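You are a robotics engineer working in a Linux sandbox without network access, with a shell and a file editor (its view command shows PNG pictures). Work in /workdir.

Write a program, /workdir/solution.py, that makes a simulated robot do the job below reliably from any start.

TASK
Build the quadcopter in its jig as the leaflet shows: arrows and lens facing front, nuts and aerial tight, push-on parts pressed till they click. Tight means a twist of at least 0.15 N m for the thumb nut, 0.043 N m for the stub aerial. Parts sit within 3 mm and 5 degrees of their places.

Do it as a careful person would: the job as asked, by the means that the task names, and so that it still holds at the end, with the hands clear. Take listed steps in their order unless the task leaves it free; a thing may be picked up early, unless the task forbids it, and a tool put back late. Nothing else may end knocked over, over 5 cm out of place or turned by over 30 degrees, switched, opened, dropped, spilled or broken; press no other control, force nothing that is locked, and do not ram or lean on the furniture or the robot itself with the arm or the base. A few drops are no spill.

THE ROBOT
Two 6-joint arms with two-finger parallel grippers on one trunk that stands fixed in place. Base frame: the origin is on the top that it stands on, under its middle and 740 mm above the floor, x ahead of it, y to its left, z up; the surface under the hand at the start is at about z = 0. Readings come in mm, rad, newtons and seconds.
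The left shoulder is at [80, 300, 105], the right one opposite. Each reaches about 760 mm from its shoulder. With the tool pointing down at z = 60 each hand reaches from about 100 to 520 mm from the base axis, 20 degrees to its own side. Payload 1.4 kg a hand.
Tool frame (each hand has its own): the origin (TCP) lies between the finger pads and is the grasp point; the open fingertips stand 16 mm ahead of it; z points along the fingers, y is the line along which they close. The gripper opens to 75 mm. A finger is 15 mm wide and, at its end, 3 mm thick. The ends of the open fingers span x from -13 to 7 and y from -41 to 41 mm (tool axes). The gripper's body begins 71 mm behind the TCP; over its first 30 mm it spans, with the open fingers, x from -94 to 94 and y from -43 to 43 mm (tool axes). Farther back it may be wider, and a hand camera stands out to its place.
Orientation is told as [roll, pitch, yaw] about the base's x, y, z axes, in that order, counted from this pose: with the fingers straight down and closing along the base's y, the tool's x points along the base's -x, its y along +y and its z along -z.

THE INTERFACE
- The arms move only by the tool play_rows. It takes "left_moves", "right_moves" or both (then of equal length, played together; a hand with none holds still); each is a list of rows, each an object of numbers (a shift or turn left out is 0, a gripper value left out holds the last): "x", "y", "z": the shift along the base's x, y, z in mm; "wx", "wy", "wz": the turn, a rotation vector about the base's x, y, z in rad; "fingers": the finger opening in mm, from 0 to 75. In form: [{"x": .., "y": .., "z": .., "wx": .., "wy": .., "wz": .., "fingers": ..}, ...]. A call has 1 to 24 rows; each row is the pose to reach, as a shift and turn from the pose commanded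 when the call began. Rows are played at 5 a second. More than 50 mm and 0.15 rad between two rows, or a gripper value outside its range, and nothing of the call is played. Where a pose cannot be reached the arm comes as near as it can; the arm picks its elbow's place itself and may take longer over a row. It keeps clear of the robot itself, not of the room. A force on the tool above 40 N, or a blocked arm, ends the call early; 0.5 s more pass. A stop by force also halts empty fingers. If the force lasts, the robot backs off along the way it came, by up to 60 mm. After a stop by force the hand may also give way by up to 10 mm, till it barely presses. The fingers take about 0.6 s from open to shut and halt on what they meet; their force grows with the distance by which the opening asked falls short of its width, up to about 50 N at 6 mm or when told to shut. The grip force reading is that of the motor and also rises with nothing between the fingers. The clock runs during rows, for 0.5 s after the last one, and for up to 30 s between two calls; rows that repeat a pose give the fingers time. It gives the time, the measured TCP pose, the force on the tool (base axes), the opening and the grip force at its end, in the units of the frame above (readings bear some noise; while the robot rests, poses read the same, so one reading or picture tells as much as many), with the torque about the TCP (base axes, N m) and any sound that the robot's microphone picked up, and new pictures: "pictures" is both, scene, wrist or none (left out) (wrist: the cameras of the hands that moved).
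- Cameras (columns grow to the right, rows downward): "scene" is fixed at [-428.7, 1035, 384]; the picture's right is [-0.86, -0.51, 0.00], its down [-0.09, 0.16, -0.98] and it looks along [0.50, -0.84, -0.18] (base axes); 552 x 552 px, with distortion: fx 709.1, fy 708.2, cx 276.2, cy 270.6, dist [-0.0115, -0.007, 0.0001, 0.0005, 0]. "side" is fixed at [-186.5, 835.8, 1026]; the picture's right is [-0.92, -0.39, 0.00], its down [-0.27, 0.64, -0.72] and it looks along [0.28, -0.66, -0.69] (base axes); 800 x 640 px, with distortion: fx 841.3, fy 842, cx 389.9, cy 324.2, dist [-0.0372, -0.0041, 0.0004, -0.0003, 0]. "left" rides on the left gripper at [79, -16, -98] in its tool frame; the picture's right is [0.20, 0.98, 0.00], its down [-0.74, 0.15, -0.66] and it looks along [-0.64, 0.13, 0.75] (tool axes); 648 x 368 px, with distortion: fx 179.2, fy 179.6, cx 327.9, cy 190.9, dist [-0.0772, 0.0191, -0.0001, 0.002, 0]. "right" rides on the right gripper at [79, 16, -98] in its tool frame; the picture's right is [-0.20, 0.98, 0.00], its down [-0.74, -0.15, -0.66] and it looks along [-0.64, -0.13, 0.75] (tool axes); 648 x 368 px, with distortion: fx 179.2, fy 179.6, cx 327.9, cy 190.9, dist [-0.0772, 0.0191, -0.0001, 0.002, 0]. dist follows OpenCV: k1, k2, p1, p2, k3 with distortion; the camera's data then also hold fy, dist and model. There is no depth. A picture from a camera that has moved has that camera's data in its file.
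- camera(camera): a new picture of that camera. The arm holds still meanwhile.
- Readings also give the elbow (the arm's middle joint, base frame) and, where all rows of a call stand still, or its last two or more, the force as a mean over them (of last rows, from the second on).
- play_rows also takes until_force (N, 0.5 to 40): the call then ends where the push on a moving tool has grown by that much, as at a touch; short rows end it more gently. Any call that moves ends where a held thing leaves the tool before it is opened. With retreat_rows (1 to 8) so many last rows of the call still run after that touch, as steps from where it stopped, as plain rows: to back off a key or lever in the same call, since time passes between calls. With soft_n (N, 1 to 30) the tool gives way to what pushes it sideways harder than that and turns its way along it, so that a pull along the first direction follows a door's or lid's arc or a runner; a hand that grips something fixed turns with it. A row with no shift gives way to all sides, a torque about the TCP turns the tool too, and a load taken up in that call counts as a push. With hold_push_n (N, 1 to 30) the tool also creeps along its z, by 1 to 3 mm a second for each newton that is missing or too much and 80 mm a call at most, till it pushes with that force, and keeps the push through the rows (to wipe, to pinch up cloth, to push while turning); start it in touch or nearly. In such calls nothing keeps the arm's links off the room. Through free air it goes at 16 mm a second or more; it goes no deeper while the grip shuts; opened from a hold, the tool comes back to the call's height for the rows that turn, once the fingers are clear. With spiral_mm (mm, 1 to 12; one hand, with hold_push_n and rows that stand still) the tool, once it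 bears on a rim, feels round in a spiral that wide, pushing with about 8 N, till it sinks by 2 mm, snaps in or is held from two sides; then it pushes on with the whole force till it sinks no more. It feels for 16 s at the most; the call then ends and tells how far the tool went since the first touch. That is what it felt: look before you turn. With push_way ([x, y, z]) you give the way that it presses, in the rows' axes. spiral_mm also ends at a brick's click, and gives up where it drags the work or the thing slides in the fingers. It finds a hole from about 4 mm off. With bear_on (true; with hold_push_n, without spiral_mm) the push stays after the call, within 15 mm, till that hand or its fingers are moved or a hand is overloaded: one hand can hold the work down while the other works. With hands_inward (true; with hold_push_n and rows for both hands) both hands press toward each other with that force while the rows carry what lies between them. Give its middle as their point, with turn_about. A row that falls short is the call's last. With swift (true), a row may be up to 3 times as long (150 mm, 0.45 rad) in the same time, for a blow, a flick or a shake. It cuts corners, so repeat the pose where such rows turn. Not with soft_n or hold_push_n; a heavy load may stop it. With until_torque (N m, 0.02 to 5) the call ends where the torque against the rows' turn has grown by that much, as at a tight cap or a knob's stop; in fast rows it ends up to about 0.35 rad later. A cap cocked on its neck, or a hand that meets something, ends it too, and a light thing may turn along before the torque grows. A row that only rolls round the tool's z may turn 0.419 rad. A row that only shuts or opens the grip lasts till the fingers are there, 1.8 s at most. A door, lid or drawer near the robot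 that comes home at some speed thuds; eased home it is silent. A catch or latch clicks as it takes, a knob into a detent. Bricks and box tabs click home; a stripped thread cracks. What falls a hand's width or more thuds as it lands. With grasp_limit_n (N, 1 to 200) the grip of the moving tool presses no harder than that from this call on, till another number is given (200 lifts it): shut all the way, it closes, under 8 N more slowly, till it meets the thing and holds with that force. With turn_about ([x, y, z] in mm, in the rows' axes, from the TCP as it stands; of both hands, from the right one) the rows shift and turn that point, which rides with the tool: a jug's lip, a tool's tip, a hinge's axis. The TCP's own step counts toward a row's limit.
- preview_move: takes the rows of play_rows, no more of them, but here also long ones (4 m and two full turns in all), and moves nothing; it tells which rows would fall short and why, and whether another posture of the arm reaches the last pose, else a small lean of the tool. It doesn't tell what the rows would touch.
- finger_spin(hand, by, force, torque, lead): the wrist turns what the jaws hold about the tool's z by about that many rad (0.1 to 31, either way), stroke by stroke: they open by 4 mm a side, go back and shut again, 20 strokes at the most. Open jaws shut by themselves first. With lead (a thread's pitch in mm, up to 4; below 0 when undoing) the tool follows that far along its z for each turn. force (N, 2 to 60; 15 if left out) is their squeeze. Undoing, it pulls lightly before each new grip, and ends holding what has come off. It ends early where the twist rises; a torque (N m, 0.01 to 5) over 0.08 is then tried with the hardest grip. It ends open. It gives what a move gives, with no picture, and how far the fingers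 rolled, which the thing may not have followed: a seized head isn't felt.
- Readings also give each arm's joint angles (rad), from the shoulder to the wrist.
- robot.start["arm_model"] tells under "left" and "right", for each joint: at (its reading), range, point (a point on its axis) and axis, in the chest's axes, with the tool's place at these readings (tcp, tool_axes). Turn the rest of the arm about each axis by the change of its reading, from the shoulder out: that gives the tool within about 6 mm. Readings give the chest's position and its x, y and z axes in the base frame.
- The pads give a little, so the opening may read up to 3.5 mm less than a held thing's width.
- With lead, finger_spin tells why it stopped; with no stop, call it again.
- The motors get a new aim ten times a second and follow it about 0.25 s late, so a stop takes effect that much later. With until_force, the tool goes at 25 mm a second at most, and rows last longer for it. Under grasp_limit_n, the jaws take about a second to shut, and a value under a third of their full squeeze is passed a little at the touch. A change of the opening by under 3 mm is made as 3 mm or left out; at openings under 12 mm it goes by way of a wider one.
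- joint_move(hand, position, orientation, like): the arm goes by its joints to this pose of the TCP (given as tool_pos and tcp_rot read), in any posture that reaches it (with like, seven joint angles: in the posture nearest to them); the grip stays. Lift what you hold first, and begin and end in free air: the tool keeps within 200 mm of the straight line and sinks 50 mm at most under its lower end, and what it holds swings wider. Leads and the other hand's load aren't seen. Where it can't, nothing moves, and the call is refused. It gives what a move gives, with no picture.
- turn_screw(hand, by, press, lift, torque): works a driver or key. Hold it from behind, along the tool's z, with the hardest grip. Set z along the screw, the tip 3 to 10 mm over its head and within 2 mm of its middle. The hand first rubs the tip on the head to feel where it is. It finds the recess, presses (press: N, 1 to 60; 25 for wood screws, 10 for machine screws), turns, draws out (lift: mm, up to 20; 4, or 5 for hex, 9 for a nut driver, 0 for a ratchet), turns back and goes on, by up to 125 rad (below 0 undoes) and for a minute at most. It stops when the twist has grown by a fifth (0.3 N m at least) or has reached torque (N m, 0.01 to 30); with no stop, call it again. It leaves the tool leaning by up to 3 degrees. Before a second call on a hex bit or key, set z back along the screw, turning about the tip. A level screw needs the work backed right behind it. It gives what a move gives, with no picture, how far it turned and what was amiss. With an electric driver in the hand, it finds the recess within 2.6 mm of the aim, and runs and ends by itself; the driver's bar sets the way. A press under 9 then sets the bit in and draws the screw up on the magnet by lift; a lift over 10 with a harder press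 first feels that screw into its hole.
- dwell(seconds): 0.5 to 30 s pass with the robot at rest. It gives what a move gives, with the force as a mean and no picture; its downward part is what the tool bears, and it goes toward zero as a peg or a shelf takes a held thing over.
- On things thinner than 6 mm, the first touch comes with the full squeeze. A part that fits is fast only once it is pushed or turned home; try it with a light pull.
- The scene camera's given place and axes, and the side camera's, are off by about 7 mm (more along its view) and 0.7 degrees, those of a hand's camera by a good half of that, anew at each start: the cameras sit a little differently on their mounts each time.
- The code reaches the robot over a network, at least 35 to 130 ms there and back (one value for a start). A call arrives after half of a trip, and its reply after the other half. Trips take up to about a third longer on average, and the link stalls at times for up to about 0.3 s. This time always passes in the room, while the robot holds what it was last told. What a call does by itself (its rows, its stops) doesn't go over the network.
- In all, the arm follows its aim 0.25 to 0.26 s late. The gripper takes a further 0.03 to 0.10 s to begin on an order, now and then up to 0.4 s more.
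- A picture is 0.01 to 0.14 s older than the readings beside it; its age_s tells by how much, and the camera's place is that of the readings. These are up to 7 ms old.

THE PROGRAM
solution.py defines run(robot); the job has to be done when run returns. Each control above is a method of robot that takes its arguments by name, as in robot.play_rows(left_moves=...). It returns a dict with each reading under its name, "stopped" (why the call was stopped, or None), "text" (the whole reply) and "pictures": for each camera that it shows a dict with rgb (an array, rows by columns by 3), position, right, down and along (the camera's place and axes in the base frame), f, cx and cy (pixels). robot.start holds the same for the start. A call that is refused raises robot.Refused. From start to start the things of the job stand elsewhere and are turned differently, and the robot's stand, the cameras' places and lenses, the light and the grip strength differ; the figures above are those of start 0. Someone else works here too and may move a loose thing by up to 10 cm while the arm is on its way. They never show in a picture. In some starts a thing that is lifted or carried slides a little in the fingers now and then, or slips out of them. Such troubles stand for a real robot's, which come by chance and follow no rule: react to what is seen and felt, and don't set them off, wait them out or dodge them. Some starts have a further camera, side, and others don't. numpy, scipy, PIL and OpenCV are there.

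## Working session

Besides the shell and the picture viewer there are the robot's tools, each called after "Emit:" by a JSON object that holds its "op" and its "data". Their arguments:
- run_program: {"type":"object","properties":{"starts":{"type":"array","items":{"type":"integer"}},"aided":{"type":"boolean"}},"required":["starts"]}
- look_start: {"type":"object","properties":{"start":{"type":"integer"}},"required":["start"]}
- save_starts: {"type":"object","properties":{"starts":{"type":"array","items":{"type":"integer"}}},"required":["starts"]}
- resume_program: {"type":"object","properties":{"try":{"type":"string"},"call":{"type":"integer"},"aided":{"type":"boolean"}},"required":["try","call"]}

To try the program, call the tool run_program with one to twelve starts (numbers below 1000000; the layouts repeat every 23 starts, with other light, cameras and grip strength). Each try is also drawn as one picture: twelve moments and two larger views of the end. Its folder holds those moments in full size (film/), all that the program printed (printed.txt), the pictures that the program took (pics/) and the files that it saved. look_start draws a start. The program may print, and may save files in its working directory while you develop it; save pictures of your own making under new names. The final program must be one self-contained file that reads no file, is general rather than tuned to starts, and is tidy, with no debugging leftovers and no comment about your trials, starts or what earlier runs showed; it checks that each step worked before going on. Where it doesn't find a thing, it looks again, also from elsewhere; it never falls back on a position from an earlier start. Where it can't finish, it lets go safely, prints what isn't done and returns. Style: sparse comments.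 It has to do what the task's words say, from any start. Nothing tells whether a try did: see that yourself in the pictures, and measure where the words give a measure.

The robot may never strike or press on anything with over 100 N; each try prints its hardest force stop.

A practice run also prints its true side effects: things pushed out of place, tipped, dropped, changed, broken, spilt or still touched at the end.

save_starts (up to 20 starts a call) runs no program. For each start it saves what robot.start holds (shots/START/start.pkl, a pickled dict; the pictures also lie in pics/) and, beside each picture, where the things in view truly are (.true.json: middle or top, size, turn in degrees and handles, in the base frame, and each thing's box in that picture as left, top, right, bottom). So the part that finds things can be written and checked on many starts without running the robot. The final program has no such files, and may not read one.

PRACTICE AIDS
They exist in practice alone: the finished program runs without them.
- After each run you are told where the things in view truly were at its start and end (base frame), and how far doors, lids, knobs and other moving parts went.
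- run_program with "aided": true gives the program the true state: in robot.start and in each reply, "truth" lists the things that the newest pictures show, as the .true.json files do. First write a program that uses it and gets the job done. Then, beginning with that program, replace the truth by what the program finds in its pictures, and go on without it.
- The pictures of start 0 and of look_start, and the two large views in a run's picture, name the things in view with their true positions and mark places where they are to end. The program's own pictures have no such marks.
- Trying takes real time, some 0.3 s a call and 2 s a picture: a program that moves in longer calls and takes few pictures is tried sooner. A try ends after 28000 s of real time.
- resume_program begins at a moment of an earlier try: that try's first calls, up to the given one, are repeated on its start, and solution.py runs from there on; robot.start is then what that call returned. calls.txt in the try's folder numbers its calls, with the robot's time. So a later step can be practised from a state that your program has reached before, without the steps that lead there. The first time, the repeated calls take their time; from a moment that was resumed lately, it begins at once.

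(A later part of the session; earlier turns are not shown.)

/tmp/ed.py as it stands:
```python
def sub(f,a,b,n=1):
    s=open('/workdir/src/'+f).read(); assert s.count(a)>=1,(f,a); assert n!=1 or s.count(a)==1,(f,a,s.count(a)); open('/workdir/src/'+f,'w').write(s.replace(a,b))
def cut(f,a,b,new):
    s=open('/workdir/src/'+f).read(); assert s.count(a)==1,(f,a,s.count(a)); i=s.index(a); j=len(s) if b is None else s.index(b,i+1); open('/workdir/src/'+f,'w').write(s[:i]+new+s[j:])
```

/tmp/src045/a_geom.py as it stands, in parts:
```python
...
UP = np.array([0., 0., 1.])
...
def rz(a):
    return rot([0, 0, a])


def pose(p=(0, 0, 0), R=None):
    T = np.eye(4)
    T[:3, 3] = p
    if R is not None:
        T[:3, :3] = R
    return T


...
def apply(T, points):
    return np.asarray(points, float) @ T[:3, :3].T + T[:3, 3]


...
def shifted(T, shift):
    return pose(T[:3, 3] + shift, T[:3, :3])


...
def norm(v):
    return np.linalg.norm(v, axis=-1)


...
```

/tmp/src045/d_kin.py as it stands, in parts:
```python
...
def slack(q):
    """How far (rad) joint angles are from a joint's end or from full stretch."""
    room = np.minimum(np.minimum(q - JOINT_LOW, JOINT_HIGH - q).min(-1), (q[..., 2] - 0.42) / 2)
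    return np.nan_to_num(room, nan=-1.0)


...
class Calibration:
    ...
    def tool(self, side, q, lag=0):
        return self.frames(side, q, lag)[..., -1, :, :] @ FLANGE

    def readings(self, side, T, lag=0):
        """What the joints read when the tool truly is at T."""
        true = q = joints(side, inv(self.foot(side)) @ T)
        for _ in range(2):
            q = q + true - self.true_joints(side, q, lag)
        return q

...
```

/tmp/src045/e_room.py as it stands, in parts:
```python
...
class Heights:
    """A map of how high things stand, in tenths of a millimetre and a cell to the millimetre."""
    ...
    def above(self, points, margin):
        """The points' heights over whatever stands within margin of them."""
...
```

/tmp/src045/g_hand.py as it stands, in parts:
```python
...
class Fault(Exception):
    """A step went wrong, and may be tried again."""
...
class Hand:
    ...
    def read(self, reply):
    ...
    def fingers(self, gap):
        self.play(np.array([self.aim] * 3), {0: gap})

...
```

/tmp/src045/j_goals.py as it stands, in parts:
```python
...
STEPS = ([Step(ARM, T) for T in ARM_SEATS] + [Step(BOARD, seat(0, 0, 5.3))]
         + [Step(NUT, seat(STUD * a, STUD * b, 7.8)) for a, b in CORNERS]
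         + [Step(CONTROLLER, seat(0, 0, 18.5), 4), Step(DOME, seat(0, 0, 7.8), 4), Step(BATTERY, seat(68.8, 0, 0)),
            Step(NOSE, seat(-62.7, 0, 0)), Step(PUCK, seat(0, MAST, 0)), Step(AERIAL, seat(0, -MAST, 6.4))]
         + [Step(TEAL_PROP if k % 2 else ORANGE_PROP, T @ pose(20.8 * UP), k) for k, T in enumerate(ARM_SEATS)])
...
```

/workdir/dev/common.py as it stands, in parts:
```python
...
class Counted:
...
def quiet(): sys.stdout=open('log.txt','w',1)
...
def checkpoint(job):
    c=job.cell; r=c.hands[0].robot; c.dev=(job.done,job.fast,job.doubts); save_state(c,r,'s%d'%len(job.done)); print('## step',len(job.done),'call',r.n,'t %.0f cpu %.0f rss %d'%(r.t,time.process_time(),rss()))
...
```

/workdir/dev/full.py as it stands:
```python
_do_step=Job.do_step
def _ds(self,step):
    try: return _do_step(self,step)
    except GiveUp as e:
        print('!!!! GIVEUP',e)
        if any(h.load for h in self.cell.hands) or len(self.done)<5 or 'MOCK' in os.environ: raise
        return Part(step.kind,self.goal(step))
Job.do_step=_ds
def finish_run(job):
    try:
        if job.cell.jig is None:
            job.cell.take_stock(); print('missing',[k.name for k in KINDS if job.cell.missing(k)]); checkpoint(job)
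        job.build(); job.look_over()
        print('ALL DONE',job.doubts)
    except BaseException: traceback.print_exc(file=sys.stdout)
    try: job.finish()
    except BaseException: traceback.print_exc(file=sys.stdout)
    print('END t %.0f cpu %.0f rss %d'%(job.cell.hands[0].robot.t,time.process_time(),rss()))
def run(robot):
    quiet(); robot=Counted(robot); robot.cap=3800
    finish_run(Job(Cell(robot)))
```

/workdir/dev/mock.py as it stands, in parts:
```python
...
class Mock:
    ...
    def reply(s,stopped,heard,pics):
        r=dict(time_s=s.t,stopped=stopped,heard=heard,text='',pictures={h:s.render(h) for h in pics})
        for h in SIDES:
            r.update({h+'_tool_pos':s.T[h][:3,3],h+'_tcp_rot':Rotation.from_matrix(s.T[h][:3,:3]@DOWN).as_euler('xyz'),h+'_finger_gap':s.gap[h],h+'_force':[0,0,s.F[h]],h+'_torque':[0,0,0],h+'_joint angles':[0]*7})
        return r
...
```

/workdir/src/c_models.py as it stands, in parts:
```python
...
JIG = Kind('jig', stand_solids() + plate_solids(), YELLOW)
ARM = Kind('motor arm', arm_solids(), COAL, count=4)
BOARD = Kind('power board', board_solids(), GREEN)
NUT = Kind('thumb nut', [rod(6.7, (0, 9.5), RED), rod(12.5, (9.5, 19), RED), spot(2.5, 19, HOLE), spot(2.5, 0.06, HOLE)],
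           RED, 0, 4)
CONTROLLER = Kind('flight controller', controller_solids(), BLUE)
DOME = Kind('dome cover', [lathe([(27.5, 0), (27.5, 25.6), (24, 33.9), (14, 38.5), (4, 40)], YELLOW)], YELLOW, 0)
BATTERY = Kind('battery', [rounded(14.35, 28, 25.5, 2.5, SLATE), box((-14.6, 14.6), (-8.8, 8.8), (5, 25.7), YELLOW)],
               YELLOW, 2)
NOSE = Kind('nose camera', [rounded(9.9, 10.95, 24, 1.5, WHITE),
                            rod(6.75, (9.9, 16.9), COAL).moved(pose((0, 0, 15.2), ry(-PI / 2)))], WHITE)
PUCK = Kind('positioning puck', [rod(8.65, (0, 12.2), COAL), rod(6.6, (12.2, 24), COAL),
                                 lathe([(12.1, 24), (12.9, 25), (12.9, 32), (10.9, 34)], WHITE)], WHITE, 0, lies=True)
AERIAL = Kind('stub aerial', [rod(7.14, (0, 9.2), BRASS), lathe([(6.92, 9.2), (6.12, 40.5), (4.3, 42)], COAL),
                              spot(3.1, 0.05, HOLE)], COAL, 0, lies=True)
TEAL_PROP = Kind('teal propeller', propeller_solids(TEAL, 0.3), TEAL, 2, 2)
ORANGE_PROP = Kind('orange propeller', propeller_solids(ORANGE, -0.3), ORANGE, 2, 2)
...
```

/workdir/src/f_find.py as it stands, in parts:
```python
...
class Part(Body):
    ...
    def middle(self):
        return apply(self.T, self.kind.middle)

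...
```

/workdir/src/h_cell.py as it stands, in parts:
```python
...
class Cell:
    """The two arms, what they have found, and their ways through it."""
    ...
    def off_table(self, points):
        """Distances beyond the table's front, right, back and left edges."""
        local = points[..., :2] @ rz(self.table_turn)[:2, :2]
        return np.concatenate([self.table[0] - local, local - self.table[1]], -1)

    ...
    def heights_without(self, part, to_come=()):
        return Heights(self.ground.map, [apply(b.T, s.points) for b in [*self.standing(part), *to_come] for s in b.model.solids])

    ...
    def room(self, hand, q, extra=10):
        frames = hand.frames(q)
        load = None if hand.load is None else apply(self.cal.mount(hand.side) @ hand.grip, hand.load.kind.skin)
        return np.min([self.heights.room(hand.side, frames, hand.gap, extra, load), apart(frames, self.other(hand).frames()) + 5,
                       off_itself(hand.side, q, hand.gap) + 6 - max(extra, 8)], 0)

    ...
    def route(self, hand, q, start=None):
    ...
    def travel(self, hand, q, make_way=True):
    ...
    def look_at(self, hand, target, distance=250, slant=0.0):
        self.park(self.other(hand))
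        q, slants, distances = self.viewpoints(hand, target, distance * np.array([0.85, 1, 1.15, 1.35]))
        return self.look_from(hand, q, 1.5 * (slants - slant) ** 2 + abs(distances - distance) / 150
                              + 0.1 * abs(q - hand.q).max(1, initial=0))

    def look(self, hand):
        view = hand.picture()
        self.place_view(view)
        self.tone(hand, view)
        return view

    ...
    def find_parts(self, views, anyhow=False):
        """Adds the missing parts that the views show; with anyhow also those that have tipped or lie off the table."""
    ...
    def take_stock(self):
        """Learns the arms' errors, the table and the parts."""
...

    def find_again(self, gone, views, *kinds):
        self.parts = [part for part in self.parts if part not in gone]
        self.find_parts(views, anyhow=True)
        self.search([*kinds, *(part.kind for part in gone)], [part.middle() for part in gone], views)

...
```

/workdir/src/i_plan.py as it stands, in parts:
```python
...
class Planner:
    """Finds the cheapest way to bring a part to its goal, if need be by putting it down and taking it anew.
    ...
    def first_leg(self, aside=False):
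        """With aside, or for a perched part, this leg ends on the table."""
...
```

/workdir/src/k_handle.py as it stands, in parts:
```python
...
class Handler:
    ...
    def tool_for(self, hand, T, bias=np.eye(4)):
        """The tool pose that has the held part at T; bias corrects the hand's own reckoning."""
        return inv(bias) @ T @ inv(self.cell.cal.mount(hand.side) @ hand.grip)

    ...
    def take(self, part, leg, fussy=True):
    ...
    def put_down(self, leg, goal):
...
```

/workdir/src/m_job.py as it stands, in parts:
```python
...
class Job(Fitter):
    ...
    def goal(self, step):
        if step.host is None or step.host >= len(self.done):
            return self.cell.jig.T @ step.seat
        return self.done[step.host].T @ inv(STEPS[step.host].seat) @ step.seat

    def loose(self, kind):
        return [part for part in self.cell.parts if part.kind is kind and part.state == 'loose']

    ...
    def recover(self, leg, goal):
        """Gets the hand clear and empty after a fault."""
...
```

```bash
cd /workdir && cat > dev/e21.py <<'EOF'
def truths(c,kind):
    out=[]
    for h in sorted(c.hands,key=lambda h:-h.reply['time_s'])[:1]:
        out+=[(t['centre'],t.get('yaw'),t.get('tilt')) for t in h.reply.get('truth',[]) if kind.name in t['name']]
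    return out
def drop_trial(job,rng,kind,on_jig):
    c=job.cell; goal=job.goal(next(s for s in STEPS[::-1] if s.kind is kind))
    if not job.loose(kind): return
    part=job.loose(kind)[rng.integers(len(job.loose(kind)))]
    leg=Planner(c,part,goal).first_leg(aside=True)
    if not leg: return
    hand=leg.hand
    try:
        job.take(part,leg)
        others=[p for p in c.parts if p.state=='loose' and norm(p.middle()[:2])<480 and p.middle()[1]*(1 if hand.side=='left' else -1)>-60 and c.off_table(p.middle()).max()<-50]
        for _ in range(200):
            under=c.jig if on_jig else others[rng.integers(len(others))]
            at=c.jig.T[:3,3]+rng.uniform(-95,95,3) if on_jig else under.middle()+rng.normal(size=3)*6
            T=pose(at*[1,1,0],rz(rng.uniform(0,7)))@pose(-part.middle()*[1,1,0])@part.T
            T=shifted(T,(rng.uniform(14,30)-c.heights.above(apply(T,kind.skin),4).min())*UP)
            q=hand.readings(job.tool_for(hand,T))
            if hand.slack(q)>0.05 and c.room(hand,q,4)>3 and c.route(hand,q): break
        else: raise Fault('no drop place')
        c.travel(hand,q)
    except Fault as f:
        print('setup fault',f); job.recover(leg,goal); return
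    print('\nDROP',kind.name,'on',getattr(under,'kind',JIG).name,apply(T,kind.middle).round(),'t %.0f'%c.hands[0].robot.t)
    before=set(c.parts); hand.load=None; hand.fingers(min(hand.gap+16,75)); hand.fingers(10)
    part.T,part.state=pose(hand.tool()[:3,3]*[1,1,0]),'loose'; cpu=time.process_time()
    c.find_again([part],[c.look(hand)])
    print('truth',truths(c,kind),'cpu %.0f'%(time.process_time()-cpu))
    keep={p for p in before if p.kind is kind and p is not part}
    for k in range(5):
        new=[p for p in c.parts if p.kind is kind and p not in keep]
        if not new: print('RESULT lost'); return
        p=new[0]; print('found',p.middle().round(),'rest',p.rest,'perched',p.perched,p.T[2,:3],'t %.0f'%c.hands[0].robot.t)
        if not p.perched and (k or p.rest in kind.usual and c.heights_without(p).above(apply(p.T,kind.skin),3).min()>-2): print('RESULT flat after',k); return
        leg=Planner(c,p,goal).first_leg(aside=True)
        if not leg: print('RESULT no grasp'); return
        print('leg',leg.hand.side,'cost %.1f'%leg.cost,leg.hold[:2],leg.hold.penalty)
        try:
            job.take(p,leg,fussy=k<2); job.put_down(leg,goal)
        except Fault as f:
            print('Trying again',f); leg.hand.failed.append(leg.hand.readings((leg.source if p.state=='loose' else leg.target)@leg.grasp)); job.recover(leg,goal)
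    print('RESULT stuck')
def drops(job,kinds,seed):
    rng=np.random.default_rng(seed)
    try:
        for k in range(30):
            try: drop_trial(job,rng,kinds[rng.integers(len(kinds))],rng.random()<JIG_SHARE)
            except (Fault,GiveUp) as e: print('RESULT raised',e)
            for h in job.cell.hands: h.failed=[]
    except BaseException: traceback.print_exc(file=sys.stdout)
    print('END')
JIG_SHARE=0.45
def run(robot):
    quiet(); robot=Counted(robot); robot.cap=1300; job=Job(Cell(robot)); job.cell.take_stock(); checkpoint(job)
    drops(job,[ARM,ARM,ARM,NUT,NUT,TEAL_PROP,ORANGE_PROP,PUCK,AERIAL,NOSE,CONTROLLER,BATTERY,BOARD,DOME],int(robot.t*100))
EOF
cat > /tmp/mock21.py <<'EOF'
exec(open('dev/mock.py').read().split("if __name__")[0]); exec(open('dev/e21.py').read())
m=Mock(13,1,0); os.makedirs('/tmp/mock',exist_ok=True); os.chdir('/tmp/mock')
def drop(p):
    H=Heights(0,[apply(b.T,s.points) for b in [m.c.jig]+[q for q in m.parts if q is not p] for s in b.model.solids]); p.T=shifted(p.T,-H.above(apply(p.T,p.fine),0).min()*UP); print('MOCK at',p.middle().round())
m.drop=drop
r=Counted(m); r.cap=520; job=Job(Cell(r)); job.cell.take_stock(); drops(job,[ARM,NUT,TEAL_PROP,PUCK],1)
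EOF
MOCK=1 timeout 570 python -u /tmp/mock21.py 2>&1 | cut -c1-170 | tail -80
```

```text
found [206.   1.   7.] rest 0 perched False [-0. -0.  1.] t 306
RESULT flat after 1
hover #10 sup 0.97 ext 167 match 0.85 shown 1.00 [ 0.1 -0.3 -0.   0.   0.   0. ] gap 39.0 F [0 0 0]
closed #11 sup 0.97 ext 155 match 0.89 shown 0.99 [ 0.   0.1  0.  -0.  -0.   0. ] gap 23.8 F [0. 0. 0.] [ 0.  -0.   0.7  0.  -0.1 -0. ]

DROP thumb nut on motor arm [388. 146.  58.] t 327
MOCK at [389. 144.  23.]
truth [] cpu 3
found [397. 139.  12.] rest 0 perched False [ 0. -0.  1.] t 351
leg left cost 6.8 ((0, 0, 14.3), (0, 1, 0)) 0
hover #12 sup 0.46 ext 151 match 0.91 shown 0.98 [-0.  -5.2  0.   0.  -0.  -0.1] gap 39.0 F [0 0 0]
closed #13 sup 0.41 ext 137 match 0.92 shown 0.97 [ 0.9 -1.2  0.   0.   0.   0. ] gap 23.8 F [0 0 0] [ 0.4 -0.3  1.1 -0.1 -0.1 -0. ]
held #14 sup 0.87 ext 183 match 0.92 shown 0.99 [-5.  -1.7  8.9  1.2 -0.3  0.1] [0.91 0.92 0.86 1.06 0.81 1.16] slid 10.7
held #15 sup 0.88 ext 183 match 0.92 shown 1.00 [-0.  -0.   0.1  0.  -0.  -0. ] [1.34 1.29] slid 0.0
down [-0.5  0.4 -2.3  0.3 -0.1  0. ] gap 23.8 F [0. 0. 1.]
MOCK at [156. -48.  12.]
left #16 sup 0.97 ext 183 match 0.86 shown 1.00 [-2.  -0.5 -0.  -0.   0.  -0. ]
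found [156. -48.  12.] rest 0 perched False [-0. -0.  1.] t 389
RESULT flat after 1
hover #17 sup 0.92 ext 140 match 0.85 shown 1.00 [-0.3  0.5  0.  -0.  -0.   0.3] gap 39.8 F [0 0 0]
closed #18 sup 0.90 ext 166 match 0.89 shown 0.99 [ 0.2  0.2  0.  -0.  -0.  -0.4] gap 24.8 F [0 0 0] [-0.2  0.1  0.2  0.   0.1 -0. ]

DROP positioning puck on jig [ 434. -135.   66.] t 414
MOCK at [ 436. -133.   20.]
perch positioning puck score 0.44 sup 0.83 ext 498 [ 436. -134.   20.] [ 0.32 -0.91  0.25]
perch positioning puck score 0.44 sup 0.89 ext 488 [ 436. -134.   20.] [ 0.42 -0.88  0.21]
perch positioning puck score 0.44 sup 0.83 ext 497 [ 436. -134.   20.] [ 0.39 -0.89  0.25]
perch positioning puck score 0.44 sup 0.80 ext 500 [ 436. -134.   20.] [ 0.45 -0.85  0.27]
perch positioning puck score 0.44 sup 0.79 ext 512 [ 436. -134.   21.] [ 0.36 -0.89  0.28]
perch positioning puck score 0.44 sup 0.87 ext 490 [ 436. -134.   19.] [-0.33 -0.92  0.2 ]
truth [] cpu 24
found [ 436. -134.   20.] rest 1 perched True [0.98 0.01 0.21] t 452
leg right cost 15.4 ((0, 0, 28.5), (np.float64(-0.0404544301093179), np.float64(0.9702957262759965), np.float64(0.23851549772513075))) 1.0773843811168247
hover #19 sup 0.85 ext 135 match 0.91 shown 0.94 [ 0.3 -0.2  0.   0.   0.  -0.6] gap 39.1 F [0 0 0]
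closed #20 sup 0.48 ext 131 match 0.85 shown 0.93 [ 0.4  0.3 -0.   0.   0.  -0.4] gap 25.6 F [0 0 0] [ 0.   0.  -0.5  0.  -0.   0. ]
held #21 sup 0.45 ext 132 match 0.85 shown 0.93 [-0.  0. -0.  0.  0. -0.] [0.87 0.78] slid 0.0
held #22 sup 0.51 ext 164 match 0.79 shown 1.00 [-0.  0. -0. -0. -0. -0.] [0.91 0.8 ] slid 0.0
down [-0.6 -0.   0.1 -0.2  0.2 -0. ] gap 25.6 F [0. 0. 2.]
MOCK at [218. -85.  12.]
left #23 sup 0.57 ext 156 match 0.78 shown 1.00 [-0.9 -1.1 -0.  -0.  -0.  -3. ]
found [217. -84.  12.] rest 1 perched False [ 0.99 -0.    0.17] t 484
RESULT flat after 1
hover #24 sup 0.95 ext 104 match 0.91 shown 1.00 [-0.2  0.2 -0.  -0.  -0.  -0.1] gap 39.8 F [0 0 0]
closed #25 sup 0.90 ext 82 match 0.92 shown 0.99 [-0.2 -0.2  0.   0.   0.  -0.1] gap 24.7 F [0 0 0] [ 0.1 -0.8  1.2 -0.2 -0.  -0. ]

DROP positioning puck on stub aerial [354. 271.  81.] t 514
MOCK at [354. 271.  54.]
Traceback (most recent call last):
  File "<string>", line 50, in drops
  File "<string>", line 30, in drop_trial
  File "/workdir/src/h_cell.py", line 397, in find_again
    self.search([*kinds, *(part.kind for part in gone)], [part.middle() for part in gone], views)
    ~~~~~~~~~~~^^^^^^^^^^^^^^^^^^^^^^^^^^^^^^^^^^^^^^^^^^^^^^^^^^^^^^^^^^^^^^^^^^^^^^^^^^^^^^^^^^
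  File "/workdir/src/h_cell.py", line 417, in search
    self.search_round(kinds, point, views)
    ~~~~~~~~~~~~~~~~~^^^^^^^^^^^^^^^^^^^^^
  File "/workdir/src/h_cell.py", line 403, in search_round
    views += filter(None, [self.look_at(hand, point, distance, slant)])
                           ~~~~~~~~~~~~^^^^^^^^^^^^^^^^^^^^^^^^^^^^^^
  File "/workdir/src/h_cell.py", line 168, in look_at
    return self.look_from(hand, q, 1.5 * (slants - slant) ** 2 + abs(distances - distance) / 150
           ~~~~~~~~~~~~~~^^^^^^^^^^^^^^^^^^^^^^^^^^^^^^^^^^^^^^^^^^^^^^^^^^^^^^^^^^^^^^^^^^^^^^^
  File "/workdir/src/h_cell.py", line 162, in look_from
    return self.look(hand)
           ~~~~~~~~~^^^^^^
  File "/workdir/src/h_cell.py", line 172, in look
    view = hand.picture()
  File "common", line 84, in _pic
  File "/workdir/src/g_hand.py", line 163, in picture
    self.play(self.aim[None], look=True)
    ~~~~~~~~~^^^^^^^^^^^^^^^^^^^^^^^^^^^
  File "common", line 77, in _logged
  File "/workdir/src/g_hand.py", line 84, in play
    self.read(self.robot.play_rows(**{self.side + '_moves': rows}, pictures='wrist' if look else 'none', **how))
              ~~~~~~~~~~~~~~~~~~~~^^^^^^^^^^^^^^^^^^^^^^^^^^^^^^^^^^^^^^^^^^^^^^^^^^^^^^^^^^^^^^^^^^^^^^^^^^^^^
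  File "common", line 15, in call
TimeUp
END
```

```bash
cd /workdir && cat > /tmp/e3.py <<'EOF'
exec(open('/tmp/ed.py').read())
sub('h_cell.py','''    def find_again(self, gone, views, *kinds):
        self.parts = [part for part in self.parts if part not in gone]
        self.find_parts(views, anyhow=True)
''','''    def find_lying(self, views):
        """Adds the missing parts that the views show on the table and clear of other things."""
        known, heights = list(self.parts), self.heights_without(None)
        self.find_parts(views, anyhow=True)
        self.parts = [part for part in self.parts if part in known or heights.above(apply(part.T, part.kind.skin), 4).min() > -2]

    def find_again(self, gone, views, *kinds):
        self.parts = [part for part in self.parts if part not in gone]
        self.find_lying(views)
''')
sub('h_cell.py','''                views += filter(None, [self.look_at(hand, point, distance, slant)])
                self.find_parts(views, anyhow=True)
''','''                views += filter(None, [self.look_at(hand, point, distance, slant)])
                self.find_lying(views)
''')
EOF
python /tmp/e3.py && dev/mk.sh dev/e21.py && cp -r src /tmp/src046
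```

```text
(no output)
```

Emit:
{"op": "run_program", "data": {"starts": [0,3,9,13,17,20], "aided": true}}

```text
start 0: the program ran to its end; ended at 1312 s after 441 calls; force stops 0; side effects: none; picture: runs/046_start0/film.png
truly, at the start (base frame, mm): motor arm middle [304.0, 113.0, 14.0], turned -177.0 degrees; motor arm middle [166.0, 13.0, 14.0], turned -161.0 degrees; motor arm middle [453.0, 48.0, 14.0], turned 169.0 degrees; motor arm middle [396.0, 188.0, 14.0], turned 98.0 degrees; power board middle [108.0, -134.0, 10.0], turned -150.0 degrees; small battery middle [489.0, 198.0, 13.0], turned 88.0 degrees; thumb nut middle [342.0, 157.0, 10.0], turned -91.0 degrees; thumb nut middle [250.0, 210.0, 10.0], turned -90.0 degrees; thumb nut middle [295.0, 269.0, 10.0], turned -129.0 degrees; thumb nut middle [238.0, 267.0, 10.0], turned -121.0 degrees; flight controller middle [548.0, -389.0, 5.0], turned 136.0 degrees; dome cover middle [246.0, -215.0, 20.0], turned -71.0 degrees; nose camera middle [160.0, 114.0, 12.0], turned 71.0 degrees; stub aerial middle [364.0, 319.0, 7.0], turned -75.0 degrees; positioning puck middle [421.0, -238.0, 12.0], turned -117.0 degrees; teal propeller middle [472.0, -350.0, 9.0], turned -137.0 degrees
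truly, at the end (base frame, mm): motor arm middle [377.0, 171.0, 6.0], turned 158.0 degrees; motor arm middle [400.0, 35.0, 10.0], turned 0.0 degrees; motor arm middle [453.0, 48.0, 14.0], turned 170.0 degrees; motor arm middle [396.0, 188.0, 14.0], turned 98.0 degrees; power board middle [399.0, -169.0, 36.0], turned -131.0 degrees; small battery middle [212.0, -107.0, 13.0], turned 149.0 degrees; thumb nut middle [342.0, 157.0, 10.0], turned -91.0 degrees; thumb nut middle [416.0, -1.0, 20.0], turned -10.0 degrees; thumb nut middle [295.0, 269.0, 10.0], turned -129.0 degrees; thumb nut middle [364.0, -10.0, 20.0], turned -28.0 degrees; flight controller middle [548.0, -389.0, 5.0], turned 136.0 degrees; dome cover middle [248.0, 1.0, 20.0], turned 152.0 degrees; nose camera middle [246.0, -73.0, 11.0], turned -3.0 degrees; stub aerial middle [213.0, 86.0, 21.0], turned 19.0 degrees; positioning puck middle [437.0, -249.0, 12.0], turned -19.0 degrees; teal propeller middle [472.0, -350.0, 9.0], turned -137.0 degrees

start 3: the program ran to its end; ended at 1320 s after 475 calls; force stops 0; side effects: none; picture: runs/046_start3/film.png
truly, at the start (base frame, mm): motor arm middle [87.0, 46.0, 14.0], turned -100.0 degrees; motor arm middle [162.0, 415.0, 14.0], turned -92.0 degrees; motor arm middle [171.0, 277.0, 14.0], turned -91.0 degrees; motor arm middle [396.0, 164.0, 14.0], turned -27.0 degrees; power board middle [262.0, -173.0, 10.0], turned -26.0 degrees; small battery middle [294.0, 238.0, 13.0], turned -128.0 degrees; thumb nut middle [226.0, 240.0, 10.0], turned -116.0 degrees; thumb nut middle [328.0, 377.0, 10.0], turned 3.0 degrees; thumb nut middle [268.0, 357.0, 10.0], turned -88.0 degrees; thumb nut middle [250.0, 446.0,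 10.0], turned -92.0 degrees; flight controller middle [154.0, -351.0, 5.0], turned -179.0 degrees; dome cover middle [283.0, -336.0, 20.0], turned -26.0 degrees; nose camera middle [412.0, 307.0, 12.0], turned 110.0 degrees; stub aerial middle [392.0, 464.0, 7.0], turned 119.0 degrees; positioning puck middle [127.0, -40.0, 12.0], turned 92.0 degrees; teal propeller middle [57.0, -137.0, 9.0], turned -94.0 degrees
truly, at the end (base frame, mm): motor arm middle [158.0, -31.0, 14.0], turned 60.0 degrees; motor arm middle [127.0, 346.0, 14.0], turned -103.0 degrees; motor arm middle [171.0, 277.0, 14.0], turned -91.0 degrees; motor arm middle [325.0, 187.0, 14.0], turned 60.0 degrees; power board middle [262.0, -173.0, 10.0], turned -26.0 degrees; small battery middle [282.0, 407.0, 15.0], turned 170.0 degrees; thumb nut middle [226.0, 240.0, 10.0], turned -116.0 degrees; thumb nut middle [328.0, 377.0, 10.0], turned 3.0 degrees; thumb nut middle [273.0, 369.0, 10.0], turned -50.0 degrees; thumb nut middle [298.0, 213.0, 10.0], turned -67.0 degrees; flight controller middle [154.0, -351.0, 5.0], turned -179.0 degrees; dome cover middle [337.0, -124.0, 20.0], turned -11.0 degrees; nose camera middle [416.0, 187.0, 14.0], turned -15.0 degrees; stub aerial middle [393.0, 220.0, 7.0], turned 90.0 degrees; positioning puck middle [185.0, 82.0, 11.0], turned -79.0 degrees; teal propeller middle [57.0, -137.0, 9.0], turned -94.0 degrees

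start 9: the program ran to its end; ended at 1305 s after 451 calls; force stops 0; side effects: none; picture: runs/046_start9/film.png
truly, at the start (base frame, mm): motor arm middle [164.0, 255.0, 14.0], turned -78.0 degrees; motor arm middle [239.0, 231.0, 14.0], turned 98.0 degrees; motor arm middle [659.0, 396.0, 14.0], turned -55.0 degrees; motor arm middle [355.0, 265.0, 14.0], turned -55.0 degrees; power board middle [172.0, 59.0, 10.0], turned -17.0 degrees; small battery middle [432.0, 362.0, 13.0], turned 34.0 degrees; thumb nut middle [271.0, 404.0, 10.0], turned 94.0 degrees; thumb nut middle [268.0, 454.0, 10.0], turned -62.0 degrees; thumb nut middle [267.0, 318.0, 10.0], turned -55.0 degrees; thumb nut middle [407.0, 427.0, 10.0], turned -77.0 degrees; flight controller middle [396.0, -269.0, 5.0], turned 156.0 degrees; dome cover middle [169.0, -321.0, 20.0], turned -62.0 degrees; nose camera middle [71.0, 454.0, 12.0], turned -83.0 degrees; stub aerial middle [357.0, 352.0, 21.0], turned -123.0 degrees; positioning puck middle [454.0, -366.0, 12.0], turned 171.0 degrees; teal propeller middle [232.0, -56.0, 9.0], turned 172.0 degrees
truly, at the end (base frame, mm): motor arm middle [191.0, -21.0, 10.0], turned -8.0 degrees; motor arm middle [239.0, 231.0, 14.0], turned 98.0 degrees; motor arm middle [477.0, 21.0, 17.0], turned -152.0 degrees; motor arm middle [310.0, 246.0, 14.0], turned -84.0 degrees; power board middle [198.0, 48.0, 10.0], turned -150.0 degrees; small battery middle [432.0, 362.0, 13.0], turned 34.0 degrees; thumb nut middle [271.0, 404.0, 10.0], turned 94.0 degrees; thumb nut middle [314.0, 234.0, 15.0], turned -31.0 degrees; thumb nut middle [267.0, 318.0, 10.0], turned -55.0 degrees; thumb nut middle [407.0, 427.0, 10.0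], turned -77.0 degrees; flight controller middle [366.0, -94.0, 5.0], turned -34.0 degrees; dome cover middle [115.0, -75.0, 20.0], turned 132.0 degrees; nose camera middle [396.0, 52.0, 44.0], turned 4.0 degrees; stub aerial middle [119.0, 12.0, 21.0], turned 35.0 degrees; positioning puck middle [454.0, -366.0, 12.0], turned 171.0 degrees; teal propeller middle [232.0, -56.0, 9.0], turned 172.0 degrees

start 13: the program ran to its end; ended at 1308 s after 456 calls; force stops 0; side effects: none; picture: runs/046_start13/film.png
truly, at the start (base frame, mm): motor arm middle [603.0, 293.0, 14.0], turned 54.0 degrees; motor arm middle [276.0, 121.0, 14.0], turned 49.0 degrees; motor arm middle [394.0, 123.0, 14.0], turned 81.0 degrees; motor arm middle [461.0, 88.0, 14.0], turned -76.0 degrees; power board middle [140.0, -168.0, 10.0], turned 121.0 degrees; small battery middle [462.0, 212.0, 13.0], turned 169.0 degrees; thumb nut middle [224.0, 265.0, 10.0], turned 133.0 degrees; thumb nut middle [274.0, 365.0, 10.0], turned -92.0 degrees; thumb nut middle [243.0, 213.0, 10.0], turned -58.0 degrees; thumb nut middle [362.0, 363.0, 10.0], turned -84.0 degrees; flight controller middle [220.0, -525.0, 5.0], turned 122.0 degrees; dome cover middle [284.0, -246.0, 20.0], turned 101.0 degrees; nose camera middle [502.0, 290.0, 12.0], turned 174.0 degrees; stub aerial middle [365.0, 267.0, 21.0], turned -105.0 degrees; positioning puck middle [271.0, -334.0, 12.0], turned 118.0 degrees; teal propeller middle [442.0, -236.0, 9.0], turned 146.0 degrees
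truly, at the end (base frame, mm): motor arm middle [603.0, 293.0, 14.0], turned 54.0 degrees; motor arm middle [267.0, -357.0, 47.0], turned 49.0 degrees; motor arm middle [150.0, 63.0, 14.0], turned -120.0 degrees; motor arm middle [461.0, 88.0, 14.0], turned -76.0 degrees; power board middle [253.0, -339.0, 24.0], turned 2.0 degrees; small battery middle [215.0, -1.0, 13.0], turned -30.0 degrees; thumb nut middle [318.0, 35.0, 10.0], turned 150.0 degrees; thumb nut middle [274.0, 365.0, 10.0], turned -92.0 degrees; thumb nut middle [243.0, 213.0, 10.0], turned -58.0 degrees; thumb nut middle [362.0, 363.0, 10.0], turned -84.0 degrees; flight controller middle [220.0, -525.0, 5.0], turned 122.0 degrees; dome cover middle [282.0, 39.0, 21.0], turned 100.0 degrees; nose camera middle [338.0, -6.0, 20.0], turned 169.0 degrees; stub aerial middle [239.0, -184.0, 21.0], turned -73.0 degrees; positioning puck middle [280.0, -330.0, 13.0], turned 38.0 degrees; teal propeller middle [442.0, -236.0, 9.0], turned 146.0 degrees

start 17: the program ran to its end; ended at 1301 s after 513 calls; force stops 0; side effects: none; picture: runs/046_start17/film.png
truly, at the start (base frame, mm): motor arm middle [124.0, -42.0, 14.0], turned -61.0 degrees; motor arm middle [404.0, 135.0, 14.0], turned 127.0 degrees; motor arm middle [218.0, -133.0, 14.0], turned 62.0 degrees; motor arm middle [231.0, 30.0, 14.0], turned 27.0 degrees; power board middle [305.0, -260.0, 10.0], turned -168.0 degrees; small battery middle [117.0, 148.0, 13.0], turned -129.0 degrees; thumb nut middle [372.0, 217.0, 10.0], turned -118.0 degrees; thumb nut middle [188.0, 232.0, 10.0], turned -106.0 degrees; thumb nut middle [273.0, 272.0, 10.0], turned 47.0 degrees; thumb nut middle [248.0, 326.0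, 10.0], turned -106.0 degrees; flight controller middle [573.0, -379.0, 5.0], turned 161.0 degrees; dome cover middle [271.0, -499.0, 20.0], turned -167.0 degrees; stub aerial middle [459.0, 282.0, 21.0], turned -58.0 degrees; positioning puck middle [451.0, -417.0, 12.0], turned 42.0 degrees; teal propeller middle [319.0, -398.0, 9.0], turned 51.0 degrees; orange propeller middle [448.0, -220.0, 9.0], turned 158.0 degrees
truly, at the end (base frame, mm): motor arm middle [140.0, -73.0, 14.0], turned -89.0 degrees; motor arm middle [470.0, 80.0, 14.0], turned 122.0 degrees; motor arm middle [510.0, -123.0, 10.0], turned 96.0 degrees; motor arm middle [231.0, 30.0, 14.0], turned 27.0 degrees; power board middle [284.0, -271.0, 10.0], turned 90.0 degrees; small battery middle [117.0, 148.0, 13.0], turned -129.0 degrees; thumb nut middle [372.0, 217.0, 10.0], turned -117.0 degrees; thumb nut middle [195.0, 86.0, 10.0], turned -110.0 degrees; thumb nut middle [211.0, -93.0, 12.0], turned 120.0 degrees; thumb nut middle [248.0, 326.0, 10.0], turned -106.0 degrees; flight controller middle [399.0, -213.0, 5.0], turned -48.0 degrees; dome cover middle [203.0, 61.0, 27.0], turned -107.0 degrees; nose camera middle [272.0, 125.0, 12.0], turned -31.0 degrees; stub aerial middle [248.0, -175.0, 21.0], turned 176.0 degrees; positioning puck middle [451.0, -417.0, 12.0], turned 42.0 degrees; teal propeller middle [319.0, -398.0, 9.0], turned 51.0 degrees

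start 20: the program ran to its end; ended at 1320 s after 495 calls; force stops 0; side effects: none; picture: runs/046_start20/film.png
truly, at the start (base frame, mm): motor arm middle [236.0, -70.0, 14.0], turned -79.0 degrees; motor arm middle [471.0, 178.0, 14.0], turned 4.0 degrees; motor arm middle [141.0, 218.0, 14.0], turned -111.0 degrees; motor arm middle [356.0, 86.0, 14.0], turned 170.0 degrees; power board middle [100.0, -61.0, 10.0], turned -90.0 degrees; small battery middle [638.0, 203.0, 13.0], turned 12.0 degrees; thumb nut middle [321.0, 162.0, 10.0], turned -82.0 degrees; thumb nut middle [278.0, 311.0, 10.0], turned -3.0 degrees; thumb nut middle [250.0, 144.0, 10.0], turned -76.0 degrees; thumb nut middle [316.0, 238.0, 10.0], turned 149.0 degrees; flight controller middle [313.0, -216.0, 5.0], turned -74.0 degrees; dome cover middle [245.0, -461.0, 20.0], turned -68.0 degrees; nose camera middle [253.0, 95.0, 12.0], turned -154.0 degrees; stub aerial middle [377.0, 302.0, 21.0], turned -60.0 degrees; positioning puck middle [393.0, -456.0, 12.0], turned -105.0 degrees; teal propeller middle [398.0, -258.0, 9.0], turned 93.0 degrees
truly, at the end (base frame, mm): motor arm middle [218.0, -151.0, 14.0], turned 119.0 degrees; motor arm middle [204.0, 26.0, 14.0], turned -1.0 degrees; motor arm middle [266.0, -94.0, 14.0], turned 113.0 degrees; motor arm middle [356.0, 87.0, 14.0], turned 170.0 degrees; power board middle [269.0, 123.0, 26.0], turned 176.0 degrees; small battery middle [326.0, -290.0, 28.0], turned 116.0 degrees; thumb nut middle [331.0, -20.0, 18.0], turned 7.0 degrees; thumb nut middle [278.0, 311.0, 10.0], turned -3.0 degrees; thumb nut middle [274.0, 209.0, 10.0], turned 18.0 degrees; thumb nut middle [316.0, 238.0,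 10.0], turned 149.0 degrees; flight controller middle [439.0, -10.0, 13.0], turned 109.0 degrees; dome cover middle [245.0, -461.0, 20.0], turned -68.0 degrees; nose camera middle [253.0, 95.0, 12.0], turned -154.0 degrees; stub aerial middle [229.0, -61.0, 21.0], turned -130.0 degrees; positioning puck middle [393.0, -456.0, 12.0], turned -105.0 degrees; teal propeller middle [398.0, -258.0, 9.0], turned 93.0 degrees
```

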